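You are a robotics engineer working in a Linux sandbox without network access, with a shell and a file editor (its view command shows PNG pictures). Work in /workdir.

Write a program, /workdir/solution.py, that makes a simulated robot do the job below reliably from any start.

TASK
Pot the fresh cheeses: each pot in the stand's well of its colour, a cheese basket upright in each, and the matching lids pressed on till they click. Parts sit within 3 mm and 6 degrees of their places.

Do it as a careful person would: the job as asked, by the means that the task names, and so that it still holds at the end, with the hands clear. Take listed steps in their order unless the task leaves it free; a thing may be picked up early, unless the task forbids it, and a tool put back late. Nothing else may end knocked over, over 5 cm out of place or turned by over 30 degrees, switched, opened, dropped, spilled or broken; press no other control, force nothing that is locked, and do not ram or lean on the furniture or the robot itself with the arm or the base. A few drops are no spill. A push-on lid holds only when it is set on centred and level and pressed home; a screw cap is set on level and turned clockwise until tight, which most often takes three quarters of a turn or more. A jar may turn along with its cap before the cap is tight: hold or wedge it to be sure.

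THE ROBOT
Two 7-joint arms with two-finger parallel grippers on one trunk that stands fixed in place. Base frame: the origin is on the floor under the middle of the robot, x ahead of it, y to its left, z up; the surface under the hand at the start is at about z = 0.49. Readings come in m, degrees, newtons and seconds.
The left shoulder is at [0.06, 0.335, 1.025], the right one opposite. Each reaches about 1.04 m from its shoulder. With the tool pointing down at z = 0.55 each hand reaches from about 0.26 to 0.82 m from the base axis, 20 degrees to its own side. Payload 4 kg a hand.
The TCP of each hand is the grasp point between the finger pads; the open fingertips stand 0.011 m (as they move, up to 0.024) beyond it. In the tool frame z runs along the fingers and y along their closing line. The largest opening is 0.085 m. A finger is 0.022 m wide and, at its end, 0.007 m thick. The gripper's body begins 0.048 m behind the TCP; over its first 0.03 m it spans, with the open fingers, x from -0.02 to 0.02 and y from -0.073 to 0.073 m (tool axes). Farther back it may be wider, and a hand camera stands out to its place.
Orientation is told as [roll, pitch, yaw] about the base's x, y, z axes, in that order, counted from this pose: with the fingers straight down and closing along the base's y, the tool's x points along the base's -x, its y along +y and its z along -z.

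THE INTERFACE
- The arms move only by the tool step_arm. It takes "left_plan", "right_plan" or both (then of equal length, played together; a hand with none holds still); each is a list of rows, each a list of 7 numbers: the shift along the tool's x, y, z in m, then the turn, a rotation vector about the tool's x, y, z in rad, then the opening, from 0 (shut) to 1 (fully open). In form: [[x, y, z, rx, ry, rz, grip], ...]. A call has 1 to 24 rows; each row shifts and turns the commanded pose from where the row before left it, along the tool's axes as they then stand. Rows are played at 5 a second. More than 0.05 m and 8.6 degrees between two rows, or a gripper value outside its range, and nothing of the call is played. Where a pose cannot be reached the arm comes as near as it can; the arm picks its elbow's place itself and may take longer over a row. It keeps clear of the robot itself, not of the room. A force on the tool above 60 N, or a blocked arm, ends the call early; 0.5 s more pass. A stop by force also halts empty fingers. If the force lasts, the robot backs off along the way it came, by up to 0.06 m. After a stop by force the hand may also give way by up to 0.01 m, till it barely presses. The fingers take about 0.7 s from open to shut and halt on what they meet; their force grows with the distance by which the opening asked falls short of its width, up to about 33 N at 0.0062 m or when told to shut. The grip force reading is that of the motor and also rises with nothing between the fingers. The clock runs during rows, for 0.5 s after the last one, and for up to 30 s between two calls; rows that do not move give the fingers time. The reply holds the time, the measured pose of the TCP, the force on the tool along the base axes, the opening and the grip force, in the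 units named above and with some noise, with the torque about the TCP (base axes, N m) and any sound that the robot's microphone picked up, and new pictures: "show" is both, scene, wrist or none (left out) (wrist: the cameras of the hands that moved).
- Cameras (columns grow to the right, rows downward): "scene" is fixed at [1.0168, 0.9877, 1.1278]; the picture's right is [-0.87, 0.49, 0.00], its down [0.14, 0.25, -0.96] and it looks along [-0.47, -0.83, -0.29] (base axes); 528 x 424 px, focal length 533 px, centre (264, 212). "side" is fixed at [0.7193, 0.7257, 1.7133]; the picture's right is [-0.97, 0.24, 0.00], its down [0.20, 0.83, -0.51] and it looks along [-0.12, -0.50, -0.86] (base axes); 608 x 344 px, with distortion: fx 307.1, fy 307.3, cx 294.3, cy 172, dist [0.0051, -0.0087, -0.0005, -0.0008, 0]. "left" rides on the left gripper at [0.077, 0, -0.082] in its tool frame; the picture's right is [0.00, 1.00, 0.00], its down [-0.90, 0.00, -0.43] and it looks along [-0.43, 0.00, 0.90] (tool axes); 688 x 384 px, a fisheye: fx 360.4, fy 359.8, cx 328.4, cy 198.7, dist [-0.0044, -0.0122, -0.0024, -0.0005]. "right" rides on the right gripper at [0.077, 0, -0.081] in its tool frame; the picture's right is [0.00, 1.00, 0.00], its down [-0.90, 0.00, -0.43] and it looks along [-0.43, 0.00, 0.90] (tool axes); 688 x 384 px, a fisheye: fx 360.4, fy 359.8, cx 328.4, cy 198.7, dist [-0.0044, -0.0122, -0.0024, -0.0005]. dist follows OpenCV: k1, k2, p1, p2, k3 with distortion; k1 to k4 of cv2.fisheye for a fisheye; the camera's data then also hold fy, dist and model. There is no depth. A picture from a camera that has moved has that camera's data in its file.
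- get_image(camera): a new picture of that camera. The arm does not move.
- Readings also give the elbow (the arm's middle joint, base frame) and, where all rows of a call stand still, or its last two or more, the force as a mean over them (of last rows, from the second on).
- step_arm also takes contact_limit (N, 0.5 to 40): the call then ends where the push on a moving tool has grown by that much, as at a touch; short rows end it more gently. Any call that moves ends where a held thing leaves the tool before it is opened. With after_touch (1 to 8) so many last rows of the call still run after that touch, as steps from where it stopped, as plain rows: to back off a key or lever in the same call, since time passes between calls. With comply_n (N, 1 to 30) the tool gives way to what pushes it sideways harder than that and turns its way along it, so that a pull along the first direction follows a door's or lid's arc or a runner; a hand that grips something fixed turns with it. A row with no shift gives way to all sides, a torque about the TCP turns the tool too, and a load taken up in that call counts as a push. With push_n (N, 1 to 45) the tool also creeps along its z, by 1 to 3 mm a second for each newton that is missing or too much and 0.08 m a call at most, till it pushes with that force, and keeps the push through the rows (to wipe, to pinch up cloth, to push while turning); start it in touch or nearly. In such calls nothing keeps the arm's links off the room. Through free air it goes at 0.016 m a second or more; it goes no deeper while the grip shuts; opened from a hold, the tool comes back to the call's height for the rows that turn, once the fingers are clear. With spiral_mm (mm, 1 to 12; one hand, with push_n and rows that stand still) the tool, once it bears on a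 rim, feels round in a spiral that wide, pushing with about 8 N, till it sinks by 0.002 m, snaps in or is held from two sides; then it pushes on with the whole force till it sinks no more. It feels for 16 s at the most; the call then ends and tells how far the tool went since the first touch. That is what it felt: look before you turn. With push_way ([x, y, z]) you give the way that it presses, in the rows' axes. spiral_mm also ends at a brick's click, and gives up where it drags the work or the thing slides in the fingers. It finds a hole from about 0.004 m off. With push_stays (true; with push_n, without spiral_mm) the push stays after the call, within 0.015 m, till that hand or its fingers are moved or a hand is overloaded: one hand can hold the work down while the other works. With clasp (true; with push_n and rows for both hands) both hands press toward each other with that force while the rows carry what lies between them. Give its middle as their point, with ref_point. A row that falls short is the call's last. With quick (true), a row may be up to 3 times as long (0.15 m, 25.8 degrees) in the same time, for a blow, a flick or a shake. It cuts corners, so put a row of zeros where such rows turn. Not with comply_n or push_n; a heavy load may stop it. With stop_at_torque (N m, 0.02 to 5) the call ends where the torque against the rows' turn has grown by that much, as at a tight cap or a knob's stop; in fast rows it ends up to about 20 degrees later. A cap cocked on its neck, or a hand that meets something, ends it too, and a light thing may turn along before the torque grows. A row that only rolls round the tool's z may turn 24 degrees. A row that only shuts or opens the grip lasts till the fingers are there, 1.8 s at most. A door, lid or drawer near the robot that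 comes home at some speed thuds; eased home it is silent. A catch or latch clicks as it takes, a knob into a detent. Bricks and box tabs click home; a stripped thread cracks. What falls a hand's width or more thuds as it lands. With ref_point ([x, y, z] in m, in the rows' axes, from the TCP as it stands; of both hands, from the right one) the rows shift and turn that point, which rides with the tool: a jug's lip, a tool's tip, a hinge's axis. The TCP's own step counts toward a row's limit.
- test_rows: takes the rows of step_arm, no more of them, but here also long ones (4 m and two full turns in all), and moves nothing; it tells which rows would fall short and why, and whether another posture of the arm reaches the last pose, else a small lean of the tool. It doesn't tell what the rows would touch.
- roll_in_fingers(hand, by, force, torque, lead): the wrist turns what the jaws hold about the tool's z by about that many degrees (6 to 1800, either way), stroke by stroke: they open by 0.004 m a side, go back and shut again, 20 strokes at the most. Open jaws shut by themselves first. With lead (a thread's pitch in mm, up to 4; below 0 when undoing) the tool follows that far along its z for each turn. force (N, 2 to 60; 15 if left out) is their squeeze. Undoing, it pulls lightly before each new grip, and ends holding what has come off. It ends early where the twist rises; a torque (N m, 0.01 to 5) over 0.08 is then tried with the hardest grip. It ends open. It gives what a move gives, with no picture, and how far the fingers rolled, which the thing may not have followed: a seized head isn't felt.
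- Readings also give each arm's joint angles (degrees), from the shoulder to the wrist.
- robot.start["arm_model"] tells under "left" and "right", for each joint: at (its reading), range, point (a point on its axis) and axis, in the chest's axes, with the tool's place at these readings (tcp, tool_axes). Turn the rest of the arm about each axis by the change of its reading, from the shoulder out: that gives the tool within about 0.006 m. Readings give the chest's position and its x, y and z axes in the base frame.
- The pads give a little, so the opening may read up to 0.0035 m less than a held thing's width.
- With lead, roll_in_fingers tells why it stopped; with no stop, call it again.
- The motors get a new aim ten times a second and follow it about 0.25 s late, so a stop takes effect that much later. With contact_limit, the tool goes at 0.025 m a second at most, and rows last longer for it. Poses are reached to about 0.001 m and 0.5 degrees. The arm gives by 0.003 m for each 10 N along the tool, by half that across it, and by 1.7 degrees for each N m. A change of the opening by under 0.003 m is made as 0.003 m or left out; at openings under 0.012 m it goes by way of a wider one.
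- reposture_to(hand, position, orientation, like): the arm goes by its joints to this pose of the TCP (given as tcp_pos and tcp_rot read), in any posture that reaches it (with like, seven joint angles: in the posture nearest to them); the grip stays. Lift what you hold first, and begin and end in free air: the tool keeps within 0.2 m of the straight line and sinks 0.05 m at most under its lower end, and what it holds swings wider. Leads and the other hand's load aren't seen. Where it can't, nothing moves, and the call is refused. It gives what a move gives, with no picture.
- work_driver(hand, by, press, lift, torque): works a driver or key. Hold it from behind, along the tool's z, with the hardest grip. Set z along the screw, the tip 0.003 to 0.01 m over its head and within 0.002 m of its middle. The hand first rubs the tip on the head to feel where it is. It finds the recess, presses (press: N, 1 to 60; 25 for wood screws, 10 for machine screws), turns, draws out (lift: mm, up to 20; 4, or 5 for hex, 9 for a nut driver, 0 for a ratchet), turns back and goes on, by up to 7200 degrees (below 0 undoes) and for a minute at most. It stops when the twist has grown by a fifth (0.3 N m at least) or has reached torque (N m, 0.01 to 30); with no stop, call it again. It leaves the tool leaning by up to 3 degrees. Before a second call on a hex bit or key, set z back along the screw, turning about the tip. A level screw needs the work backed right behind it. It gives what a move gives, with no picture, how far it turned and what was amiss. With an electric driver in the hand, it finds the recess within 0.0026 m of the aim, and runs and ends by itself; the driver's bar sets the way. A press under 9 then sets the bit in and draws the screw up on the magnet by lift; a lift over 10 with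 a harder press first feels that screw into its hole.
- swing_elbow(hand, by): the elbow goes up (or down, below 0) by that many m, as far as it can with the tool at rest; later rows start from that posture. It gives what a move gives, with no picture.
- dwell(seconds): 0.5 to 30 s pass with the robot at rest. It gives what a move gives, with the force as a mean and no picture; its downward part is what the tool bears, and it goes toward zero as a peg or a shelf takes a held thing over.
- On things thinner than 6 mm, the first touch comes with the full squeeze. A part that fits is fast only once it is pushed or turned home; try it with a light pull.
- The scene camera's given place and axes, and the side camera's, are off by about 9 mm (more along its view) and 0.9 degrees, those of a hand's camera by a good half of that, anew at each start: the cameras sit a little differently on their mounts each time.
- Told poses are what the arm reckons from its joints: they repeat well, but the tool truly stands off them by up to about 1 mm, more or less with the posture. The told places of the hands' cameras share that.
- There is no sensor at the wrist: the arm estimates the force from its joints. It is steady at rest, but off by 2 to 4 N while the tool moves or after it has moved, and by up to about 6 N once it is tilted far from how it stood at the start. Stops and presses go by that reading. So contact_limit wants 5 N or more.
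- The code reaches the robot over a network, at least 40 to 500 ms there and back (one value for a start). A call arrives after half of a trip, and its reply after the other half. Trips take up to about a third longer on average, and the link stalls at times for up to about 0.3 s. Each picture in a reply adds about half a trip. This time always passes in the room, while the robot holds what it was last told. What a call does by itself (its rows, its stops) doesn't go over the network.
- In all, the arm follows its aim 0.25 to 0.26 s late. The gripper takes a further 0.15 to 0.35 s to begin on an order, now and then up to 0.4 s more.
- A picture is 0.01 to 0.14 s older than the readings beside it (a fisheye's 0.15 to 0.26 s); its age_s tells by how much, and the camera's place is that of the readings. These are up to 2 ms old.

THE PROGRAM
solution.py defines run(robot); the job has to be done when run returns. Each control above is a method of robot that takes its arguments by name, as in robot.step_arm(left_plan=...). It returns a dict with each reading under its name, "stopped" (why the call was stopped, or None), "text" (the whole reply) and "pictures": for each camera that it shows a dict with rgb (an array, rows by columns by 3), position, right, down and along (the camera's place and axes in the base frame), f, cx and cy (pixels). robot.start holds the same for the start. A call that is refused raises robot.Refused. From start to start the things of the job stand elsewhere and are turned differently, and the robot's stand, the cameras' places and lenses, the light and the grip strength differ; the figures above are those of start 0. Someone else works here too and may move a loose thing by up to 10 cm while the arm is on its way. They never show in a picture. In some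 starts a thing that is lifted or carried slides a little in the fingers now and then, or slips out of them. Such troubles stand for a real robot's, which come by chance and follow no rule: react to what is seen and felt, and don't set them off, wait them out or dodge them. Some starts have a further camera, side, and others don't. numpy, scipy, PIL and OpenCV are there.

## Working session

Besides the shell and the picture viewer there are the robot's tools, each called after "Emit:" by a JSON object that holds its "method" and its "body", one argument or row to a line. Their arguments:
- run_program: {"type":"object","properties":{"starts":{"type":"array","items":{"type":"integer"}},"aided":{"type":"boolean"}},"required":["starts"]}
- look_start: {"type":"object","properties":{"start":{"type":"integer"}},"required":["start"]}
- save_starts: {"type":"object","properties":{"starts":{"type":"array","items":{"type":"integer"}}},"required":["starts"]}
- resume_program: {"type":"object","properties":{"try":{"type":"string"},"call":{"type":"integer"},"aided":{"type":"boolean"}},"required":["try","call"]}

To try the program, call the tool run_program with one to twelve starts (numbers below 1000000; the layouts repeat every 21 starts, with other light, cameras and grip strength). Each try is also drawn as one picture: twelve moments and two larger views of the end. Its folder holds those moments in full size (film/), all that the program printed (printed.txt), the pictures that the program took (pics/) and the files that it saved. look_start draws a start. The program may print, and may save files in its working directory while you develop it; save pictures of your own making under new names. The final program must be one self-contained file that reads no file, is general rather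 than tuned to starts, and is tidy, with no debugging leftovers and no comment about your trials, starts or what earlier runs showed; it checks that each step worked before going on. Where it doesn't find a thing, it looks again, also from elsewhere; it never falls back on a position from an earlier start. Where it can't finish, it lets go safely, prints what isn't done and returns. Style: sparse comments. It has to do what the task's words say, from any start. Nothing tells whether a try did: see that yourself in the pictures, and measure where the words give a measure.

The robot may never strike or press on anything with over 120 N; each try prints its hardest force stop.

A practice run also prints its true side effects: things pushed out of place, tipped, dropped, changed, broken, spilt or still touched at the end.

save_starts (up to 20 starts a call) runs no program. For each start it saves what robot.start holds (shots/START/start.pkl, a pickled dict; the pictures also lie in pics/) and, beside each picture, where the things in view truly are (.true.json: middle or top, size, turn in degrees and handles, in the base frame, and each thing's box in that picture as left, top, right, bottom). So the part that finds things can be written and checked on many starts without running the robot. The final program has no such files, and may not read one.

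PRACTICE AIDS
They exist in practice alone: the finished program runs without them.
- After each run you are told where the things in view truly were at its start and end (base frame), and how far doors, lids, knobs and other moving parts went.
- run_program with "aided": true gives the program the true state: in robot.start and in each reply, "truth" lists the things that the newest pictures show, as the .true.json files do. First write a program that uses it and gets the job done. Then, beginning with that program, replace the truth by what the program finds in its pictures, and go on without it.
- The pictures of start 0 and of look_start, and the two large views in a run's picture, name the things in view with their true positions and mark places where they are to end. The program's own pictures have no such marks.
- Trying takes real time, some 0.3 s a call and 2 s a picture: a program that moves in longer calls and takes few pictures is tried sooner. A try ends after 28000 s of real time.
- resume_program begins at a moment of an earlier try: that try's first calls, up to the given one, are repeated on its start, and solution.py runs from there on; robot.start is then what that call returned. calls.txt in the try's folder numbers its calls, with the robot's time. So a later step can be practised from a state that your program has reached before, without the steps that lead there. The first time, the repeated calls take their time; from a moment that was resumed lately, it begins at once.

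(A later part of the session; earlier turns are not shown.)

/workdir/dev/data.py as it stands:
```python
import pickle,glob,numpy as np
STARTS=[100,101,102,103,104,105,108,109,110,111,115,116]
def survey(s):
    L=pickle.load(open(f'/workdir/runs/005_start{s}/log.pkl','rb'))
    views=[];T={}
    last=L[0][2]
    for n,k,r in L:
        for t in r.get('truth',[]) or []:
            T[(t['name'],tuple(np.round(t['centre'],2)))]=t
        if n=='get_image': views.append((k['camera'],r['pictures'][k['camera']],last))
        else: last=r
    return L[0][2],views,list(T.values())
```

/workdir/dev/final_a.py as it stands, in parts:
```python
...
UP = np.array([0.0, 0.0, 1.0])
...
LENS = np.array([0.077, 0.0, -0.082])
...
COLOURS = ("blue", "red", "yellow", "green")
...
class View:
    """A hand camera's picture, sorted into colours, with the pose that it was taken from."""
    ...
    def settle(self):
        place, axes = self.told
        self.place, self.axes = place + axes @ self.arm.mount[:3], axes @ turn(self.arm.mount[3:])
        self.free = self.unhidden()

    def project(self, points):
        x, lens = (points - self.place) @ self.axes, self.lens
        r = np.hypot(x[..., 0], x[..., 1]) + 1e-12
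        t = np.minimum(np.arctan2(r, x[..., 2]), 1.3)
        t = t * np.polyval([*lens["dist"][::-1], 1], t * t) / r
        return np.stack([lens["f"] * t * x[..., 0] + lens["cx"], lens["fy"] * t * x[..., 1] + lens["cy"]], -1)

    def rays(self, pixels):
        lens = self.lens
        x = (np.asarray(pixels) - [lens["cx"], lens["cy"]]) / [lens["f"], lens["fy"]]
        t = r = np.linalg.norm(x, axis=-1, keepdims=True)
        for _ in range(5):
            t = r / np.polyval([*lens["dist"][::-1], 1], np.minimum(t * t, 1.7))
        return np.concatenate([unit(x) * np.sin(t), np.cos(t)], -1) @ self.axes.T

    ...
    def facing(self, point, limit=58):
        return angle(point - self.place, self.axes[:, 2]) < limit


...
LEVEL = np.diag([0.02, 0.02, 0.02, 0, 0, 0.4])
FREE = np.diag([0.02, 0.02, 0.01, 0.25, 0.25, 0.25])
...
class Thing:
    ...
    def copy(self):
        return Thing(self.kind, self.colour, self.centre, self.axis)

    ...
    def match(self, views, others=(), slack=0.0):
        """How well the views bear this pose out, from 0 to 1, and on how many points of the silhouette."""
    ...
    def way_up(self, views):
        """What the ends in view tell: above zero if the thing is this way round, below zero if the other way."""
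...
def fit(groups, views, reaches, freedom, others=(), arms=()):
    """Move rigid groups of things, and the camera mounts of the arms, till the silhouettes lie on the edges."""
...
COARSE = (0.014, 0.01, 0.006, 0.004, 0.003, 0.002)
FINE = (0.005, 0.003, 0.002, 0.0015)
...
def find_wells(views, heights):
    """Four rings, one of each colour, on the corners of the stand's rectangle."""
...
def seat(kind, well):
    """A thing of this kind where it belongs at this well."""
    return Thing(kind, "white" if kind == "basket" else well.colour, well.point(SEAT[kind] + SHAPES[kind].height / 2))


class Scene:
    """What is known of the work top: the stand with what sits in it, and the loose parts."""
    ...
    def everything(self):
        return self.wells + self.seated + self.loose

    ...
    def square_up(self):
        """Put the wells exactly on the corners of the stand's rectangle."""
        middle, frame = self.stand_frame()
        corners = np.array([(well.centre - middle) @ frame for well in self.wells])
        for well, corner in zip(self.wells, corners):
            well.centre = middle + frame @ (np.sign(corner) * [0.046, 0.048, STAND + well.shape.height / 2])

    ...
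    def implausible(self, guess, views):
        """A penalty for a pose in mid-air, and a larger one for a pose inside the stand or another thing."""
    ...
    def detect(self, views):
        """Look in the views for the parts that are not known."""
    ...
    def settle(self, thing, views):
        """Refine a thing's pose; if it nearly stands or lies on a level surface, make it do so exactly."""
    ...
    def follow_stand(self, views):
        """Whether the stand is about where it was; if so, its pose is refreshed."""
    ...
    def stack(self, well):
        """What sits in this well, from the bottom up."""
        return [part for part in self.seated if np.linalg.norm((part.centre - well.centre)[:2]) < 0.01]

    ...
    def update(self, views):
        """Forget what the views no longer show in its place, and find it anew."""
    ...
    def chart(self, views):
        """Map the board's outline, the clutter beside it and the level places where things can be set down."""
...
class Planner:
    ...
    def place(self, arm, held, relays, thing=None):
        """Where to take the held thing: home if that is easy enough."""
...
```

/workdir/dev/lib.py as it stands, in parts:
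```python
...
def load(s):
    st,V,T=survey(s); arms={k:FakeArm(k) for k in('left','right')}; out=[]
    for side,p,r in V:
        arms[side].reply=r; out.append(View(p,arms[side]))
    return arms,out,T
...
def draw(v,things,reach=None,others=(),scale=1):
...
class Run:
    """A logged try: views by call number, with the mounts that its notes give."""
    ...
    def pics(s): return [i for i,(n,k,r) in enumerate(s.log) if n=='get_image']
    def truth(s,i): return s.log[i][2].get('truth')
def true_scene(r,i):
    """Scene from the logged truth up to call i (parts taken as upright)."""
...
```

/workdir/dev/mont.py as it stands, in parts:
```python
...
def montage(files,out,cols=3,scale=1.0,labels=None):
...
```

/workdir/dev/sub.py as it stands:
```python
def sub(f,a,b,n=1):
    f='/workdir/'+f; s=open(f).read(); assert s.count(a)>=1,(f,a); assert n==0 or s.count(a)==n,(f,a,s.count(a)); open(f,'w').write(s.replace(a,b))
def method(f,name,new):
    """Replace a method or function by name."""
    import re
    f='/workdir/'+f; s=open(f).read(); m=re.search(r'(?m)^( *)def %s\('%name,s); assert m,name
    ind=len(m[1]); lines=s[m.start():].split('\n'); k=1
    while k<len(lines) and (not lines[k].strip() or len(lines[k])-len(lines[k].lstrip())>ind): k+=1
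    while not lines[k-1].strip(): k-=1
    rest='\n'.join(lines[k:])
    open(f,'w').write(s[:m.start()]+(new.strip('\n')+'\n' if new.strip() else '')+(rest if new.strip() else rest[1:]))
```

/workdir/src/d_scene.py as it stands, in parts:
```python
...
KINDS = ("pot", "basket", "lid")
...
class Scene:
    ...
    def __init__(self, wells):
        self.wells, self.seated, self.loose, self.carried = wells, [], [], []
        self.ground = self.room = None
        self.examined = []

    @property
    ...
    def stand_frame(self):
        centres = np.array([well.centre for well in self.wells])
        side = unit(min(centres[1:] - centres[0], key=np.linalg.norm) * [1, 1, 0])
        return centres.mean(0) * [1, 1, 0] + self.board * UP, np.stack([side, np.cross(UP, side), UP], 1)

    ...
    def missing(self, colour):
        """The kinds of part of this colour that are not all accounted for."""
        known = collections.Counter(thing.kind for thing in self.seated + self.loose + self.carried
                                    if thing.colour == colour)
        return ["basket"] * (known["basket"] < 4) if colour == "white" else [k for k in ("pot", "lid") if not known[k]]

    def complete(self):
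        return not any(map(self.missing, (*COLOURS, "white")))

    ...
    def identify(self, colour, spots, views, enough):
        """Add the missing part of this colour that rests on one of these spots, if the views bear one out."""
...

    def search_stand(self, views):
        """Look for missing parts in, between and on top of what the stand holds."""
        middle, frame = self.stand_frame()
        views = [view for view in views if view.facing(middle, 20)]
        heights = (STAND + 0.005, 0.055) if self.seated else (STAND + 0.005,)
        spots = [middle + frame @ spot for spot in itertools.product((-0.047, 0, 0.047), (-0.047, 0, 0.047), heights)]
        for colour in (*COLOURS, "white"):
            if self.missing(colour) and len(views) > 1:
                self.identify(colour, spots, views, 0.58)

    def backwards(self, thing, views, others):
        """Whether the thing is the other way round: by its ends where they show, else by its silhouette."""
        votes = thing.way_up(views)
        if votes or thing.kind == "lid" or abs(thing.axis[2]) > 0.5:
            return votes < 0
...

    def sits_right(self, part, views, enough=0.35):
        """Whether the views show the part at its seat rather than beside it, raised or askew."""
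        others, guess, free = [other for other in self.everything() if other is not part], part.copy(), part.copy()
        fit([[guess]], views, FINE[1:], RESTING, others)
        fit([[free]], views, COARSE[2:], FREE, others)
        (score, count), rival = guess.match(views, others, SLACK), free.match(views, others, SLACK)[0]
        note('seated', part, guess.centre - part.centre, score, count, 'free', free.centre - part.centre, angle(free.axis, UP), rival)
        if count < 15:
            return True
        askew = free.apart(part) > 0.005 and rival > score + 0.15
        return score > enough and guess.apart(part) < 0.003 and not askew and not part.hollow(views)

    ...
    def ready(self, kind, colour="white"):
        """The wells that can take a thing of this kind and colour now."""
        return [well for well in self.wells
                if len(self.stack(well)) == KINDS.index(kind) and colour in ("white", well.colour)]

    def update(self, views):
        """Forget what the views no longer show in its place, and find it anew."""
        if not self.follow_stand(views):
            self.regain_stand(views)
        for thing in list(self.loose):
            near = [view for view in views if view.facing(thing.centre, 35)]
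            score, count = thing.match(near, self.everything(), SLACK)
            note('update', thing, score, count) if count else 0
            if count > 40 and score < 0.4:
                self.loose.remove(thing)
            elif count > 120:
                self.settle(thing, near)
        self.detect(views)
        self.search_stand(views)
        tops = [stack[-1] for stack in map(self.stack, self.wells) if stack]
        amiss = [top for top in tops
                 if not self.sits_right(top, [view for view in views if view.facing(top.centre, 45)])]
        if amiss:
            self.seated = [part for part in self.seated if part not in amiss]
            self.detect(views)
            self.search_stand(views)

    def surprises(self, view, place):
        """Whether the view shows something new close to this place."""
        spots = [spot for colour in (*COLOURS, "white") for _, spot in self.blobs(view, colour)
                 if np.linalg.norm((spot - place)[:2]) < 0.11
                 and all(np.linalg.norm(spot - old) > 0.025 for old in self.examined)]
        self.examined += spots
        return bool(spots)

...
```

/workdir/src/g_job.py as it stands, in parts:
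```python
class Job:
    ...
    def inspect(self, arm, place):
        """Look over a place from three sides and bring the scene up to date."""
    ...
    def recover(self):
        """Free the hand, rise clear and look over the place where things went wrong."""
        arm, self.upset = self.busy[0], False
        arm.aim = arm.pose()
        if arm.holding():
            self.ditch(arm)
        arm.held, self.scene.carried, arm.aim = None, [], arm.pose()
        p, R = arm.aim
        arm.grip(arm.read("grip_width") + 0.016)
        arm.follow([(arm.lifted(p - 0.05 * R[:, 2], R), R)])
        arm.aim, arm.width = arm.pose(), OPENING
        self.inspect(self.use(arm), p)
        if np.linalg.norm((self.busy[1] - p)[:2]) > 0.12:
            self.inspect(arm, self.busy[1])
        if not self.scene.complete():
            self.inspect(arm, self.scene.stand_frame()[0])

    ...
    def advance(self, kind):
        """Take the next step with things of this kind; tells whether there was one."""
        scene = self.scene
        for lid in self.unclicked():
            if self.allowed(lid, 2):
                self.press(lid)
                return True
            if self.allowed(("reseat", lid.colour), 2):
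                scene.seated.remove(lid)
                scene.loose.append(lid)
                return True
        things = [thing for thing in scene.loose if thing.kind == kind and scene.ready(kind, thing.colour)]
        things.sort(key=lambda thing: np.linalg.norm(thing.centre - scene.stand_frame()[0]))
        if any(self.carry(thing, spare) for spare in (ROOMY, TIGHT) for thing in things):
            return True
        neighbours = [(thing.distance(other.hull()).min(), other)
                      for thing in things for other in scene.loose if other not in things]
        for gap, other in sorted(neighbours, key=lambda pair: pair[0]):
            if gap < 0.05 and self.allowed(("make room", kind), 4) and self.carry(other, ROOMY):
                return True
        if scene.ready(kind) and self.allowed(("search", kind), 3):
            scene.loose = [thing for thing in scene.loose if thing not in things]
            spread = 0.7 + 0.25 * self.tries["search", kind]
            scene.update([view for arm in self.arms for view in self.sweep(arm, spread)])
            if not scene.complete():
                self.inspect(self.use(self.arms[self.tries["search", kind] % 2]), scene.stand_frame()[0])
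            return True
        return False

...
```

```bash
cd /workdir; ls runs/020_start500 ; ls runs/020_start500/pics | grep png | tr '\n' ' ' | cut -c1-2500; echo; cat runs/020_start500/pics/$(ls runs/020_start500/pics | grep json | tail -1); tail -5 runs/020_start500/calls.txt; cat dev/mont.py
```

```text
calls.txt
film
film.png
pics
printed.txt
solution.py
000_left.png 000_right.png 000_scene.png 000_side.png 007_left.png 010_left.png 012_left.png 015_left.png 018_left.png 020_left.png 023_left.png 025_left.png 029_right.png 032_right.png 034_right.png 038_right.png 040_right.png 043_right.png 046_right.png 052_left.png 054_left.png 056_left.png 062_left.png 064_left.png 066_left.png 070_left.png 072_left.png 075_left.png 077_left.png 082_left.png 084_left.png 087_left.png 090_left.png 093_left.png 095_left.png 097_left.png 102_left.png 104_left.png 106_left.png 110_left.png 112_left.png 115_left.png 117_left.png 122_left.png 124_left.png 126_left.png 129_left.png 132_left.png 134_left.png 136_left.png 141_left.png 143_left.png 145_left.png 148_left.png 151_left.png 153_left.png 155_left.png 160_left.png 162_left.png 164_left.png 167_left.png 171_right.png 173_right.png 175_right.png 180_right.png 182_right.png 184_right.png 187_right.png 191_left.png 193_left.png 195_left.png 200_left.png 202_left.png 206_left.png 210_right.png 212_right.png 214_right.png 219_right.png 222_right.png 224_right.png 228_right.png 231_left.png 236_left.png 238_left.png 240_left.png 242_left.png 244_left.png 247_left.png 250_left.png 252_left.png 254_left.png 258_left.png 260_left.png 262_left.png 266_left.png 268_left.png 270_left.png 272_left.png 276_left.png 278_left.png 280_left.png 284_left.png 286_left.png 295_left.png 297_left.png 300_left.png 304_left.png 306_left.png 310_left.png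 313_right.png 316_right.png 318_right.png 323_right.png 325_right.png 327_right.png 330_right.png 334_left.png 343_left.png 345_left.png 347_left.png 350_left.png 352_left.png 354_left.png 356_left.png 359_right.png 361_right.png 363_right.png 365_right.png 368_right.png 370_right.png 372_right.png 376_left.png 378_left.png 380_left.png 382_left.png 385_right.png 387_right.png 389_right.png 391_right.png 395_left.png 397_left.png 399_left.png 401_left.png 404_left.png 406_left.png 408_left.png 411_right.png 413_right.png 415_right.png 417_right.png 419_right.png 422_right.png 424_right.png 427_left.png 429_left.png 432_left.png 434_left.png 436_left.png 438_left.png 

{"position": [0.6612, 0.0037, 1.0746], "right": [-1.0, -0.0016, -0.0032], "down": [-0.0029, 0.9035, 0.4284], "along": [0.0023, 0.4285, -0.9035], "f": 360.4, "cx": 328.4, "cy": 198.7, "fy": 359.8, "dist": [-0.0044, -0.0122, -0.0024, -0.0005], "model": "fisheye", "age_s": 0.219}386 887.8 s step_arm
387 888.2 s get_image
388 891.7 s step_arm
389 892.1 s get_image
390 908.3 s step_arm
import cv2,numpy as np,sys
def montage(files,out,cols=3,scale=1.0,labels=None):
    ims=[cv2.imread(f) if isinstance(f,str) else f for f in files]
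    ims=[i for i in ims if i is not None]
    if scale!=1: ims=[cv2.resize(i,None,fx=scale,fy=scale,interpolation=cv2.INTER_AREA if scale<1 else cv2.INTER_CUBIC) for i in ims]
    h=max(i.shape[0] for i in ims); w=max(i.shape[1] for i in ims)
    rows=(len(ims)+cols-1)//cols
    M=np.zeros((rows*h,cols*w,3),np.uint8)
    for k,i in enumerate(ims):
        r,c=divmod(k,cols); M[r*h:r*h+i.shape[0],c*w:c*w+i.shape[1]]=i
        if labels: cv2.putText(M,str(labels[k]),(c*w+4,r*h+18),0,0.6,(255,0,255),2)
    cv2.imwrite(out,M)
```

View /workdir/runs/020_start500/film.png

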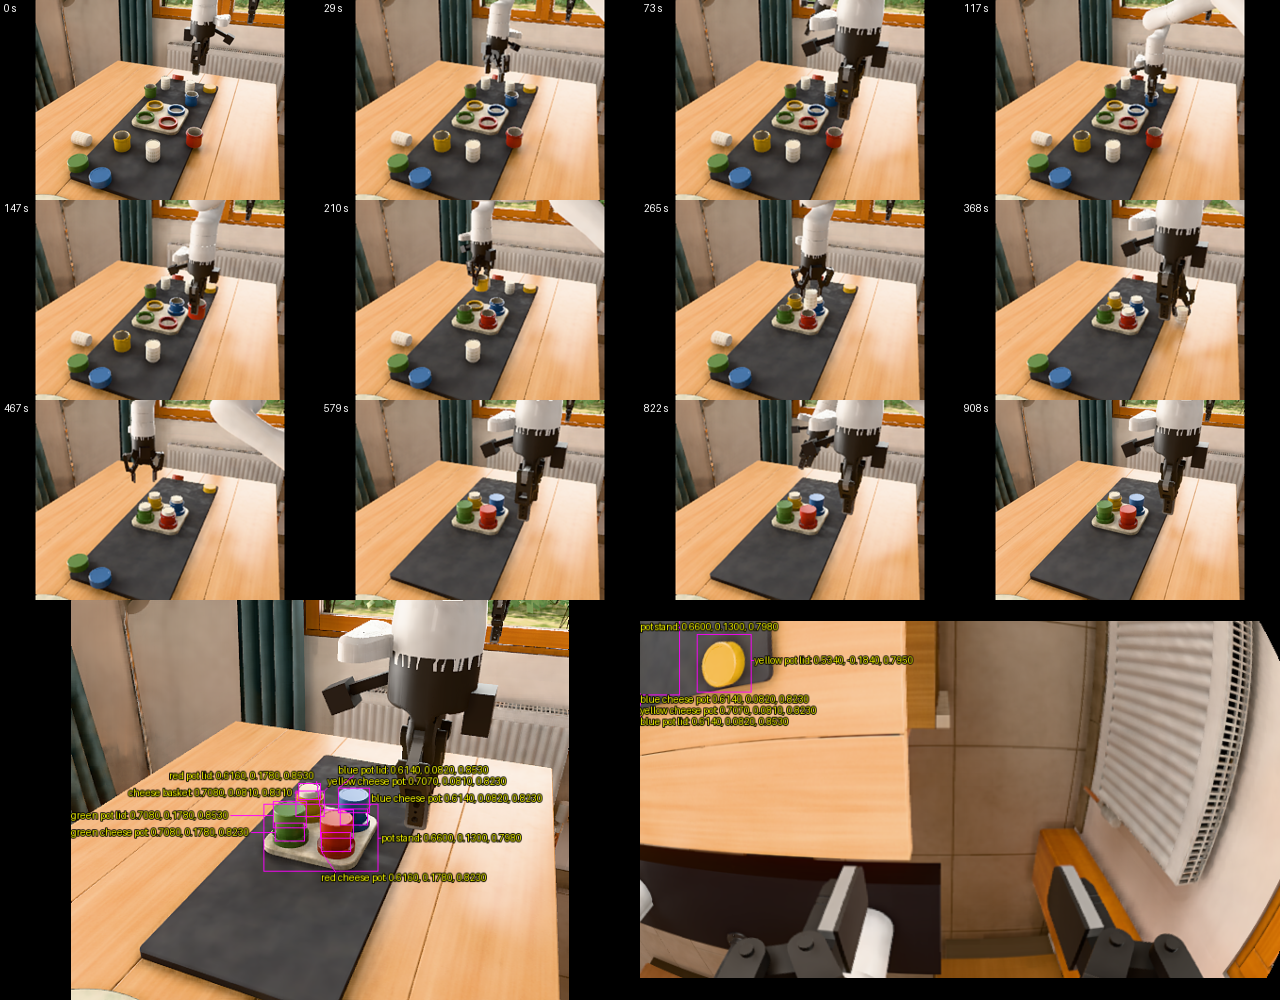

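```bash
cd /workdir; python3 - <<'E'
import sys; sys.path.insert(0,'dev')
from mont import *
N=['200_left','206_left','228_right','231_left','236_left','240_left','242_left','244_left','434_left','436_left','438_left','247_left']
montage([f'runs/020_start500/pics/{n}.png' for n in N],'v/a.png',3,0.75,N)
E
```

```text
(no output)
```

View /workdir/v/a.png

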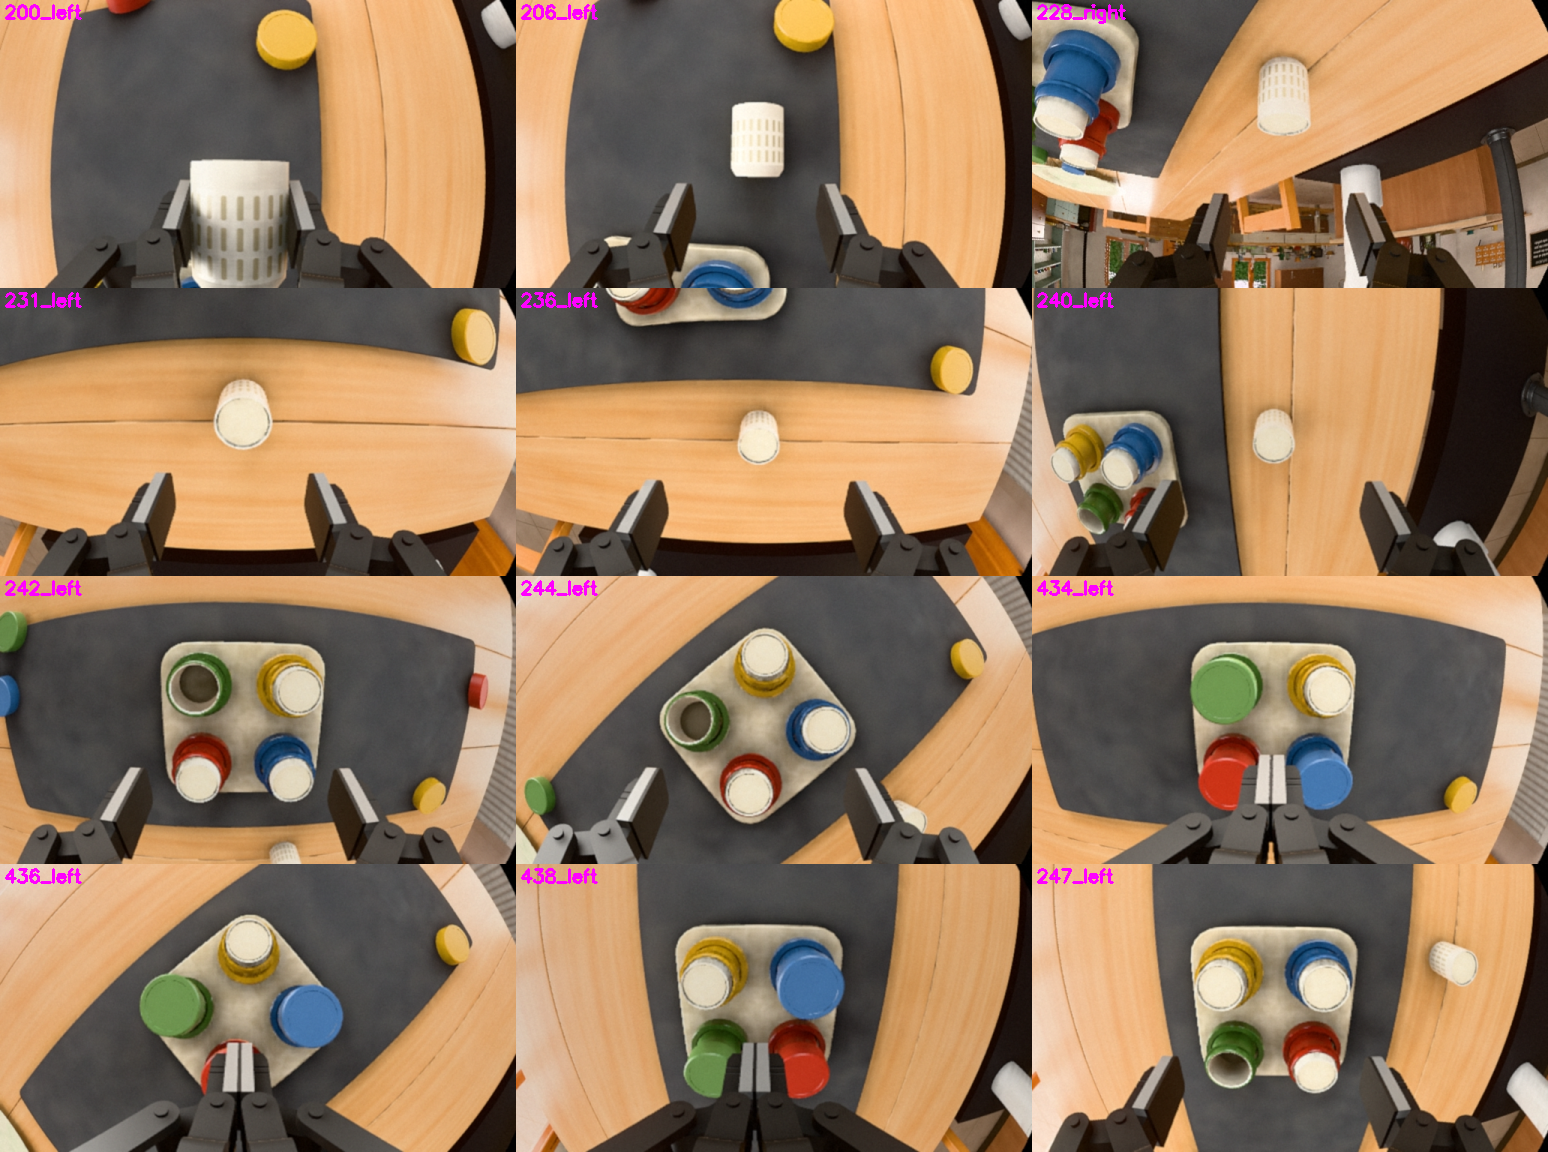

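```bash
cd /workdir; cat > dev/fin.py <<'E'
"""Views of a try of the final build, from its saved pictures."""
exec(open('/workdir/dev/lib.py').read())
import json,os
CAM=np.array([[0,1,0],[-0.903,0,-0.43],[-0.43,0,0.903]]).T
class PicArm(FakeArm):
    def read(s,n): return s.width
    def pose(s): return s.tool
class Fin:
    def __init__(s,name):
        s.dir=glob.glob(f'/workdir/runs/{name}*')[0]; s.arms={k:PicArm(k) for k in('left','right')}
        s.files={int(os.path.basename(f)[:3]):f for f in sorted(glob.glob(s.dir+'/pics/*.png')) if os.path.basename(f)[:3]!='000'}
    def view(s,i,width=0.085):
        f=s.files[i]; p=json.load(open(f[:-4]+'.json')); p['rgb']=cv2.imread(f)[...,::-1].copy(); a=s.arms['left' if 'left' in f else 'right']
        R=np.stack([p[k] for k in('right','down','along')],1)@CAM.T; a.tool=np.array(p['position'])-R@LENS,R; a.width=width
        return View(p,a)
    def survey(s,n=15):
        P=sorted(s.files)[:n]; V=[s.view(i) for i in P]; wells=find_wells(V[:1],[0.808]); sc=Scene(wells); V=V[1:]; L,R=s.arms.values()
        own=[v for v in V if v.arm is L][:3]; fit([[w] for w in wells],own,COARSE+FINE,LEVEL,arms=[L]); sc.square_up(); fit([wells],own,FINE,LEVEL,arms=[L])
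        fit([wells],[v for v in V if v.arm is R][:3],COARSE+FINE,LEVEL*0,arms=[R])
        for v in V: v.settle()
        sc.detect(V); fit([wells]+[[t] for t in sc.loose],V,FINE,LEVEL,sc.everything(),[L,R])
        for t in sc.loose: sc.settle(t,V)
        sc.chart(V); return sc
E
cat > dev/t24.py <<'E'
exec(open('/workdir/dev/fin.py').read())
r=Fin('020_start500'); sc=r.survey(); print(sc.board,[w.centre for w in sc.wells])
pickle.dump(([(t.kind,t.colour,t.centre,t.axis) for t in sc.wells+sc.loose],{k:a.mount for k,a in r.arms.items()}),open('/tmp/s500.pkl','wb'))
sc.loose=[t for t in sc.loose if t.kind=='lid']+[Thing('basket','white',[0.46,0.06,0.799])]
sc.seated=[seat('pot',w) for w in sc.wells]+[seat('basket',w) for w in sc.wells if w.colour!='green']
v=r.view(236); ray=v.rays([325,198]); sc.loose[-1].centre=v.place+ray*(0.828-v.place[2])/ray[2]-0.029*UP; sc.settle(sc.loose[-1],[r.view(i) for i in(236,238,240)]); print(sc.loose[-1].centre)
VERB=True
for G in ((236,238,240),(242,244,247)):
    print(G); sc.update([r.view(i) for i in G]); print([str(t) for t in sc.seated[4:]],[(str(t),t.centre,t.axis) for t in sc.loose if t.kind=='basket'])
E
python3 dev/t24.py | cut -c1-220
```

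```text
0.7849047779992552 [array([0.615, 0.082, 0.806]), array([0.615, 0.178, 0.806]), array([0.707, 0.082, 0.806]), array([0.707, 0.178, 0.806])]
[0.441 0.061 0.8  ]
(236, 238, 240)
stand [ 0. -0.  0.] 0.7876 524.0000
update basket 0.9291 212
seated basket [0. 0. 0.] 0.6979 64 free [ 0.     0.001 -0.001] 2.5018 0.7010
seated basket [ 0.001 -0.     0.   ] 0.8293 42 free [ 0.002 -0.    -0.   ] 1.9691 0.8444
seated basket [0.003 0.    0.   ] 0.5045 31 free [ 0.002 -0.    -0.   ] 1.5268 0.5542
seated green pot [0. 0. 0.] 0.0000 0 free [0. 0. 0.] 0.0001 0.0000
['basket', 'basket', 'basket'] [('basket', array([0.441, 0.061, 0.8  ]), array([0., 0., 1.]))]
(242, 244, 247)
stand [0. 0. 0.] 0.7921 973.0000
update basket 0.7260 42
seated basket [-0. -0.  0.] 0.7365 105 free [ 0.    -0.001  0.   ] 2.6415 0.7403
seated basket [ 0.    -0.001  0.   ] 0.8916 103 free [ 0.001 -0.002  0.001] 1.6066 0.9040
seated basket [ 0.001 -0.     0.   ] 0.6534 109 free [0.002 0.    0.005] 1.2626 0.7209
seated green pot [0.001 0.001 0.   ] 0.9189 166 free [0.001 0.    0.   ] 0.7676 0.9225
['basket', 'basket', 'basket'] [('basket', array([0.441, 0.061, 0.8  ]), array([0., 0., 1.]))]
```

```bash
cd /workdir; cat > dev/t25.py <<'E'
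exec(open('/workdir/dev/fin.py').read())
r=Fin('020_start500'); T,M=pickle.load(open('/tmp/s500.pkl','rb')); T=[Thing(*t) for t in T]
for k in M: r.arms[k].mount=M[k]
VERB=True
for G,lids,w in (((242,244,247),0,.085),((434,436,438),1,0.)):
    sc=Scene([t.copy() for t in T[:4]]); sc.loose=[t for t in T[4:] if t.kind=='lid' and (not lids or t.colour=='yellow')]+[Thing('basket','white',[0.441,0.061,0.8])]*(not lids)
    sc.seated=[seat('pot',w) for w in sc.wells]+[seat('basket',w) for w in sc.wells if w.colour!='yellow' and (lids or w.colour!='green')]+[seat('lid',w) for w in sc.wells if lids and w.colour!='yellow']
    V=[r.view(i,w) for i in G]; print(G); sc.update(V); print([str(t) for t in sc.seated[4:]],[(str(t),t.centre,t.axis) for t in sc.loose if t.kind=='basket'])
    b=seat('basket',sc.wells[2]); g=b.copy(); fit([[g]],V,FINE,FREE,sc.everything()); print('true',b.match(V,sc.everything()),g.match(V,sc.everything()),g.centre-b.centre,g.axis,sc.implausible(g,V),b.way_up(V))
ims=[draw(v,[b],0.002,sc.everything(),4) for v in V]; c=[np.int32(v.project(b.centre)*4) for v in V]
montage([im[max(y-220,0):y+220,x-220:x+220] for im,(x,y) in zip(ims,c)],'v/a.png',3)
E
python3 dev/t25.py | cut -c1-220
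```

```text
(242, 244, 247)
stand [ 0. -0.  0.] 0.7587 1018.0000
update basket 0.7048 43
try white 1 [0.979 0.004 0.805] basket [0.988 0.005 0.816] [ 0.385 -0.002  0.923] 0.0517 (np.float64(0.14510373594921805), 40)
try white 1 [ 0.813 -0.206  0.805] basket [ 0.816 -0.203  0.813] [-0.262 -0.041  0.964] 0.1310 (np.float64(0.25040410793944157), 71)
try white 18 [0.661 0.13  0.847] basket [0.709 0.082 0.841] [ 0.004 -0.009  1.   ] 0.5728 (np.float64(0.5728437246138949), 127)
seated basket [-0. -0.  0.] 0.7365 105 free [ 0.    -0.001  0.   ] 2.6316 0.7403
seated basket [ 0.001 -0.001  0.   ] 0.8917 103 free [ 0.001 -0.002  0.001] 1.6412 0.9038
seated yellow pot [-0.    -0.003  0.   ] 0.5273 184 free [ 0.    -0.     0.005] 7.1879 0.6316
seated green pot [0.001 0.001 0.   ] 0.9073 169 free [0.001 0.    0.   ] 0.7585 0.9227
try white 1 [0.979 0.004 0.805] basket [0.988 0.005 0.816] [ 0.385 -0.002  0.923] 0.0517 (np.float64(0.14510373594921805), 40)
try white 1 [ 0.813 -0.206  0.805] basket [ 0.816 -0.203  0.813] [-0.262 -0.041  0.964] 0.1310 (np.float64(0.25040410793944157), 71)
try yellow 18 [0.661 0.13  0.847] yellow pot [0.707 0.083 0.831] [ 0.143 -0.05   0.988] 0.4997 (np.float64(0.4997031347958308), 177)
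try white 18 [0.661 0.13  0.847] basket [0.709 0.082 0.841] [0.002 0.003 1.   ] 0.5330 (np.float64(0.5329856751387929), 246)
['basket'] [('basket', array([0.441, 0.061, 0.8  ]), array([0., 0., 1.]))]
true (np.float64(0.295432186845292), 246) (np.float64(0.5223167780044782), 246) [ 0.001 -0.     0.004] [0.007 0.006 1.   ] 0.0 0.30701269015191973
(434, 436, 438)
stand [ 0. -0.  0.] 0.7424 693.0000
try white 1 [0.655 0.397 0.805] basket [0.637 0.397 0.814] [0.111 0.123 0.986] 0.1963 (np.float64(0.1980464318521779), 114)
try white 1 [0.98  0.003 0.805] basket [0.988 0.004 0.816] [0.384 0.    0.923] 0.0392 (np.float64(0.13660791408759101), 41)
try white 1 [ 0.813 -0.198  0.805] basket [ 0.816 -0.201  0.815] [-0.258 -0.05   0.965] 0.2038 (np.float64(0.23986305322125834), 72)
try white 18 [0.661 0.13  0.847] basket [0.709 0.082 0.84 ] [-0.021 -0.015  1.   ] 0.5656 (np.float64(0.565594646331769), 125)
seated blue lid [ 0. -0.  0.] 0.9248 74 free [ 0.    -0.     0.001] 2.7286 0.9335
seated red lid [ 0.002 -0.001  0.   ] 0.7895 16 free [ 0.002 -0.001  0.   ] 1.5085 0.7888
seated yellow pot [ 0.001 -0.     0.   ] 0.4331 161 free [ 0.001 -0.     0.007] 7.3950 0.6716
seated green lid [0.002 0.001 0.   ] 0.8333 68 free [0.001 0.    0.002] 5.2731 0.8656
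try white 1 [0.655 0.397 0.805] basket [0.637 0.397 0.814] [0.111 0.123 0.986] 0.1963 (np.float64(0.1980464318521779), 114)
try white 1 [0.98  0.003 0.805] basket [0.988 0.004 0.816] [0.384 0.    0.923] 0.0392 (np.float64(0.13660791408759101), 41)
try white 1 [ 0.813 -0.198  0.805] basket [ 0.816 -0.201  0.815] [-0.258 -0.05   0.965] 0.2038 (np.float64(0.23986305322125834), 72)
try yellow 18 [0.661 0.13  0.847] yellow pot [0.707 0.083 0.831] [ 0.155 -0.044  0.987] 0.5309 (np.float64(0.5309174161743481), 178)
try white 18 [0.661 0.13  0.847] basket [0.708 0.08  0.838] [0.075 0.105 0.992] 0.5056 (np.float64(0.5056219352264499), 246)
['basket', 'basket', 'blue lid', 'red lid', 'green lid'] []
true (np.float64(0.23794471156178118), 246) (np.float64(0.49622918041507935), 246) [ 0.    -0.002  0.006] [0.071 0.094 0.993] 0.0 0.2392153822582564
```

View /workdir/v/a.png

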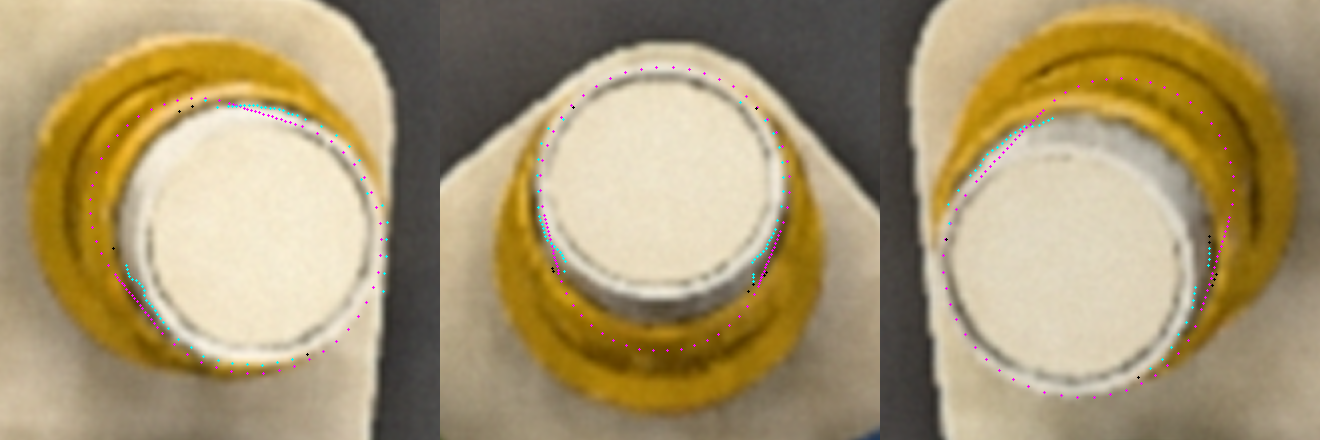

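```bash
cd /workdir; python3 - <<'E'
import sys; sys.path.insert(0,'dev')
from sub import *
f='src/d_scene.py'
sub(f,"""        self.examined = []
""","""        self.examined, self.in_doubt = [], False
""")
method(f,'search_stand','''
    def search_stand(self, views):
        """Look for missing parts at their seats, else in, between and on top of what the stand holds."""
        for kind in KINDS:
            for part in [seat(kind, well) for well in self.ready(kind)]:
                if kind in self.missing(part.colour) and self.sits_right(part, views, 0.55, unseen=False):
                    self.seated.append(part)
        middle, frame = self.stand_frame()
        heights = (STAND + 0.005, 0.055) if self.seated else (STAND + 0.005,)
        spots = [middle + frame @ spot for spot in itertools.product((-0.047, 0, 0.047), (-0.047, 0, 0.047), heights)]
        for colour in (*COLOURS, "white"):
            if self.missing(colour):
                self.identify(colour, spots, views, 0.58)
''')
sub(f,"def sits_right(self, part, views, enough=0.35):","def sits_right(self, part, views, enough=0.35, unseen=True):")
sub(f,"""        if count < 15:
            return True
""","""        if count < 15:
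            return unseen
""")
sub(f,"""        self.detect(views)
        self.search_stand(views)
        tops = [stack[-1] for stack in map(self.stack, self.wells) if stack]
        amiss = [top for top in tops
                 if not self.sits_right(top, [view for view in views if view.facing(top.centre, 45)])]
        if amiss:
            self.seated = [part for part in self.seated if part not in amiss]
            self.detect(views)
            self.search_stand(views)
""","""        self.detect(views)
        square = [view for view in views if view.facing(self.stand_frame()[0], 20)]
        if len(square) < 2:
            self.in_doubt |= bool(self.amiss(views))
            return
        self.search_stand(square)
        amiss, self.in_doubt = self.amiss(square), False
        if amiss:
            self.seated = [part for part in self.seated if part not in amiss]
            self.detect(views)
            self.search_stand(square)

    def amiss(self, views):
        \"\"\"The topmost parts in the wells that do not look right in these views.\"\"\"
        tops = [stack[-1] for stack in map(self.stack, self.wells) if stack]
        return [top for top in tops if not self.sits_right(top, [view for view in views if view.facing(top.centre, 45)])]
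""")
sub('src/g_job.py',"        if not self.scene.complete():\n            self.inspect(arm, self.scene.stand_frame()[0])","        if self.scene.in_doubt or not self.scene.complete():\n            self.inspect(arm, self.scene.stand_frame()[0])")
sub('src/g_job.py',"            if not scene.complete():\n","            if scene.in_doubt or not scene.complete():\n")
E
python3 dev/t25.py | grep -v "try white 1 " | cut -c1-170
for d in runs/01[0-6]*; do [ -f $d/log.pkl ] && echo -n "$(basename $d) "; done
```

```text
(242, 244, 247)
stand [ 0. -0.  0.] 0.7587 1018.0000
update basket 0.7048 43
seated basket [ 0.001 -0.     0.   ] 0.6534 109 free [0.002 0.    0.005] 1.1881 0.7209
seated basket [-0. -0.  0.] 0.7365 105 free [ 0.    -0.001  0.   ] 2.6316 0.7403
seated basket [ 0.001 -0.001  0.   ] 0.8917 103 free [ 0.001 -0.002  0.001] 1.6412 0.9038
seated basket [ 0.001 -0.     0.   ] 0.6534 109 free [0.002 0.    0.005] 1.1881 0.7209
seated green pot [0.001 0.001 0.   ] 0.9073 169 free [0.001 0.    0.   ] 0.7585 0.9227
['basket', 'basket', 'basket'] [('basket', array([0.441, 0.061, 0.8  ]), array([0., 0., 1.]))]
true (np.float64(0.313942375809605), 109) (np.float64(0.4908851500431506), 93) [0.002 0.    0.004] [-0.033 -0.001  0.999] 1.0 0.30701269015191973
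(434, 436, 438)
stand [ 0. -0.  0.] 0.7424 693.0000
seated basket [ 0.002 -0.     0.   ] 0.6690 109 free [0.002 0.    0.005] 1.6279 0.7123
seated blue lid [ 0. -0.  0.] 0.9248 74 free [ 0.    -0.     0.001] 2.7286 0.9335
seated red lid [ 0.002 -0.001  0.   ] 0.7895 16 free [ 0.002 -0.001  0.   ] 1.5085 0.7888
seated basket [ 0.002 -0.     0.   ] 0.6690 109 free [0.002 0.    0.005] 1.6279 0.7123
seated green lid [0.002 0.001 0.   ] 0.8333 68 free [0.001 0.    0.002] 5.2731 0.8656
['basket', 'basket', 'basket', 'blue lid', 'red lid', 'green lid', 'basket'] []
true (np.float64(0.29116274346418514), 109) (np.float64(0.47387355626925637), 90) [ 0.002 -0.     0.004] [-0.019  0.004  1.   ] 1.0 0.2392153822582564
010_start260 010_start264 010_start272 011_start264 011_start273 011_start275 011_start277 011_start279 011_start281 011_start283 011_start286 016_start295 016_start297 016_start299 016_start301 016_start303 016_start305 016_start308 016_start310 016_start312 016_start314 
```

```bash
cd /workdir; cat > dev/t26.py <<'E'
"""Seat test on logged views that look square at the stand."""
exec(open('/workdir/dev/lib.py').read())
S=collections.defaultdict(list); last=[]
def note(*a):
    if a[0]=='seated': last[:]=[a[3],a[4],np.linalg.norm(a[2])]
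for d in sorted(glob.glob('/workdir/runs/01[016]_*'))[int(sys.argv[1])::2]:
    r=Run(d.split('/')[-1])
    if not r.truth(0): continue
    for m in re.finditer(r'\[(\d+) \d+\] stand ',r.notes):
        i=int(m[1]); P=[j for j in r.pics() if i-6<=j<=i]
        if len(P)<3 or P[-1]!=i: continue
        V=[r.view(j) for j in P[-3:]]
        try: sc=true_scene(r,i)
        except Exception: continue
        V=[v for v in V if v.facing(sc.stand_frame()[0],20) and np.linalg.norm(v.place-sc.stand_frame()[0])>.26]
        if len(V)<2 or not sc.follow_stand(V): continue
        for w in sc.wells:
            st=sc.stack(w); n=len(st)
            if [t.kind for t in st]!=list(KINDS[:n]): continue
            if n<3:
                ok=sc.sits_right(seat(KINDS[n],w),V,.55,False); S['absent',KINDS[n]].append((ok,*last))
                if ok: print('FALSE',d[-12:],i,KINDS[n],w.colour,last)
            if n:
                sc.seated.remove(st[-1]); ok=sc.sits_right(seat(KINDS[n-1],w),V,.55,False); sc.seated.append(st[-1]); S['there',KINDS[n-1]].append((ok,*last))
                if not ok: print('MISS',d[-12:],i,KINDS[n-1],w.colour,np.round(last,3))
for k,v in sorted(S.items()): v=np.array(v,float); print(k,len(v),'accepted',int(v[:,0].sum()),'score',np.percentile(v[:,1],[0,5,50,95,100]).round(2))
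E
(OMP_NUM_THREADS=1 timeout 550 python3 dev/t26.py 0 > /tmp/a0 2>&1 &  OMP_NUM_THREADS=1 timeout 550 python3 dev/t26.py 1 > /tmp/a1 2>&1; wait); cat /tmp/a0 /tmp/a1 | cut -c1-150 | tail -50
```

```text
MISS 010_start272 314 basket green [  0.613 114.      0.001]
MISS 010_start272 351 basket green [ 0.815 68.     0.004]
MISS 010_start272 426 basket green [ 0.494 70.     0.001]
MISS 010_start272 440 basket green [ 0.613 80.     0.002]
MISS 010_start272 501 basket green [ 0.652 80.     0.002]
MISS 010_start272 507 basket green [ 0.593 80.     0.002]
MISS 011_start273 324 basket blue [0. 0. 0.]
MISS 011_start277 245 basket red [ 0.737 12.     0.001]
MISS 011_start281 463 lid red [0.605 8.    0.002]
MISS 016_start301 368 basket blue [0.406 8.    0.001]
MISS 016_start310 212 basket yellow [ 0.531 74.     0.001]
MISS 016_start310 275 basket blue [0. 0. 0.]
('absent', 'basket') 71 accepted 0 score [0.3  0.33 0.46 0.53 0.82]
('absent', 'lid') 95 accepted 0 score [0.06 0.14 0.19 0.28 0.67]
('absent', 'pot') 19 accepted 0 score [0.29 0.3  0.37 0.5  0.53]
('there', 'basket') 95 accepted 84 score [0.   0.57 0.85 0.95 0.95]
('there', 'lid') 131 accepted 130 score [0.6  0.8  0.88 0.94 0.95]
('there', 'pot') 71 accepted 71 score [0.71 0.8  0.92 0.96 0.97]
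MISS 010_start264 865 basket green [ 0.929 70.     0.004]
MISS 010_start264 906 lid blue [ 0.495 33.     0.001]
MISS 011_start264 365 lid yellow [ 0.579 96.     0.001]
MISS 016_start303 393 basket blue [0. 0. 0.]
('absent', 'basket') 45 accepted 0 score [0.31 0.34 0.5  0.61 0.68]
('absent', 'lid') 78 accepted 0 score [0.1  0.15 0.19 0.27 0.4 ]
('absent', 'pot') 36 accepted 0 score [0.24 0.27 0.36 0.41 0.47]
('there', 'basket') 78 accepted 76 score [0.   0.69 0.88 0.95 0.96]
('there', 'lid') 109 accepted 107 score [0.49 0.71 0.89 0.94 0.95]
('there', 'pot') 45 accepted 45 score [0.72 0.87 0.93 0.95 0.96]
```

```bash
cd /workdir; python3 - <<'E'
import sys,glob,os; sys.path.insert(0,'dev')
from mont import *
F=[f for f in sorted(glob.glob('runs/020_start501/pics/*.png'))]
print(len(F)); F=F[75:139]
montage(F,'v/a.png',8,0.28,[os.path.basename(f)[:5] for f in F])
E
```

```text
167
```

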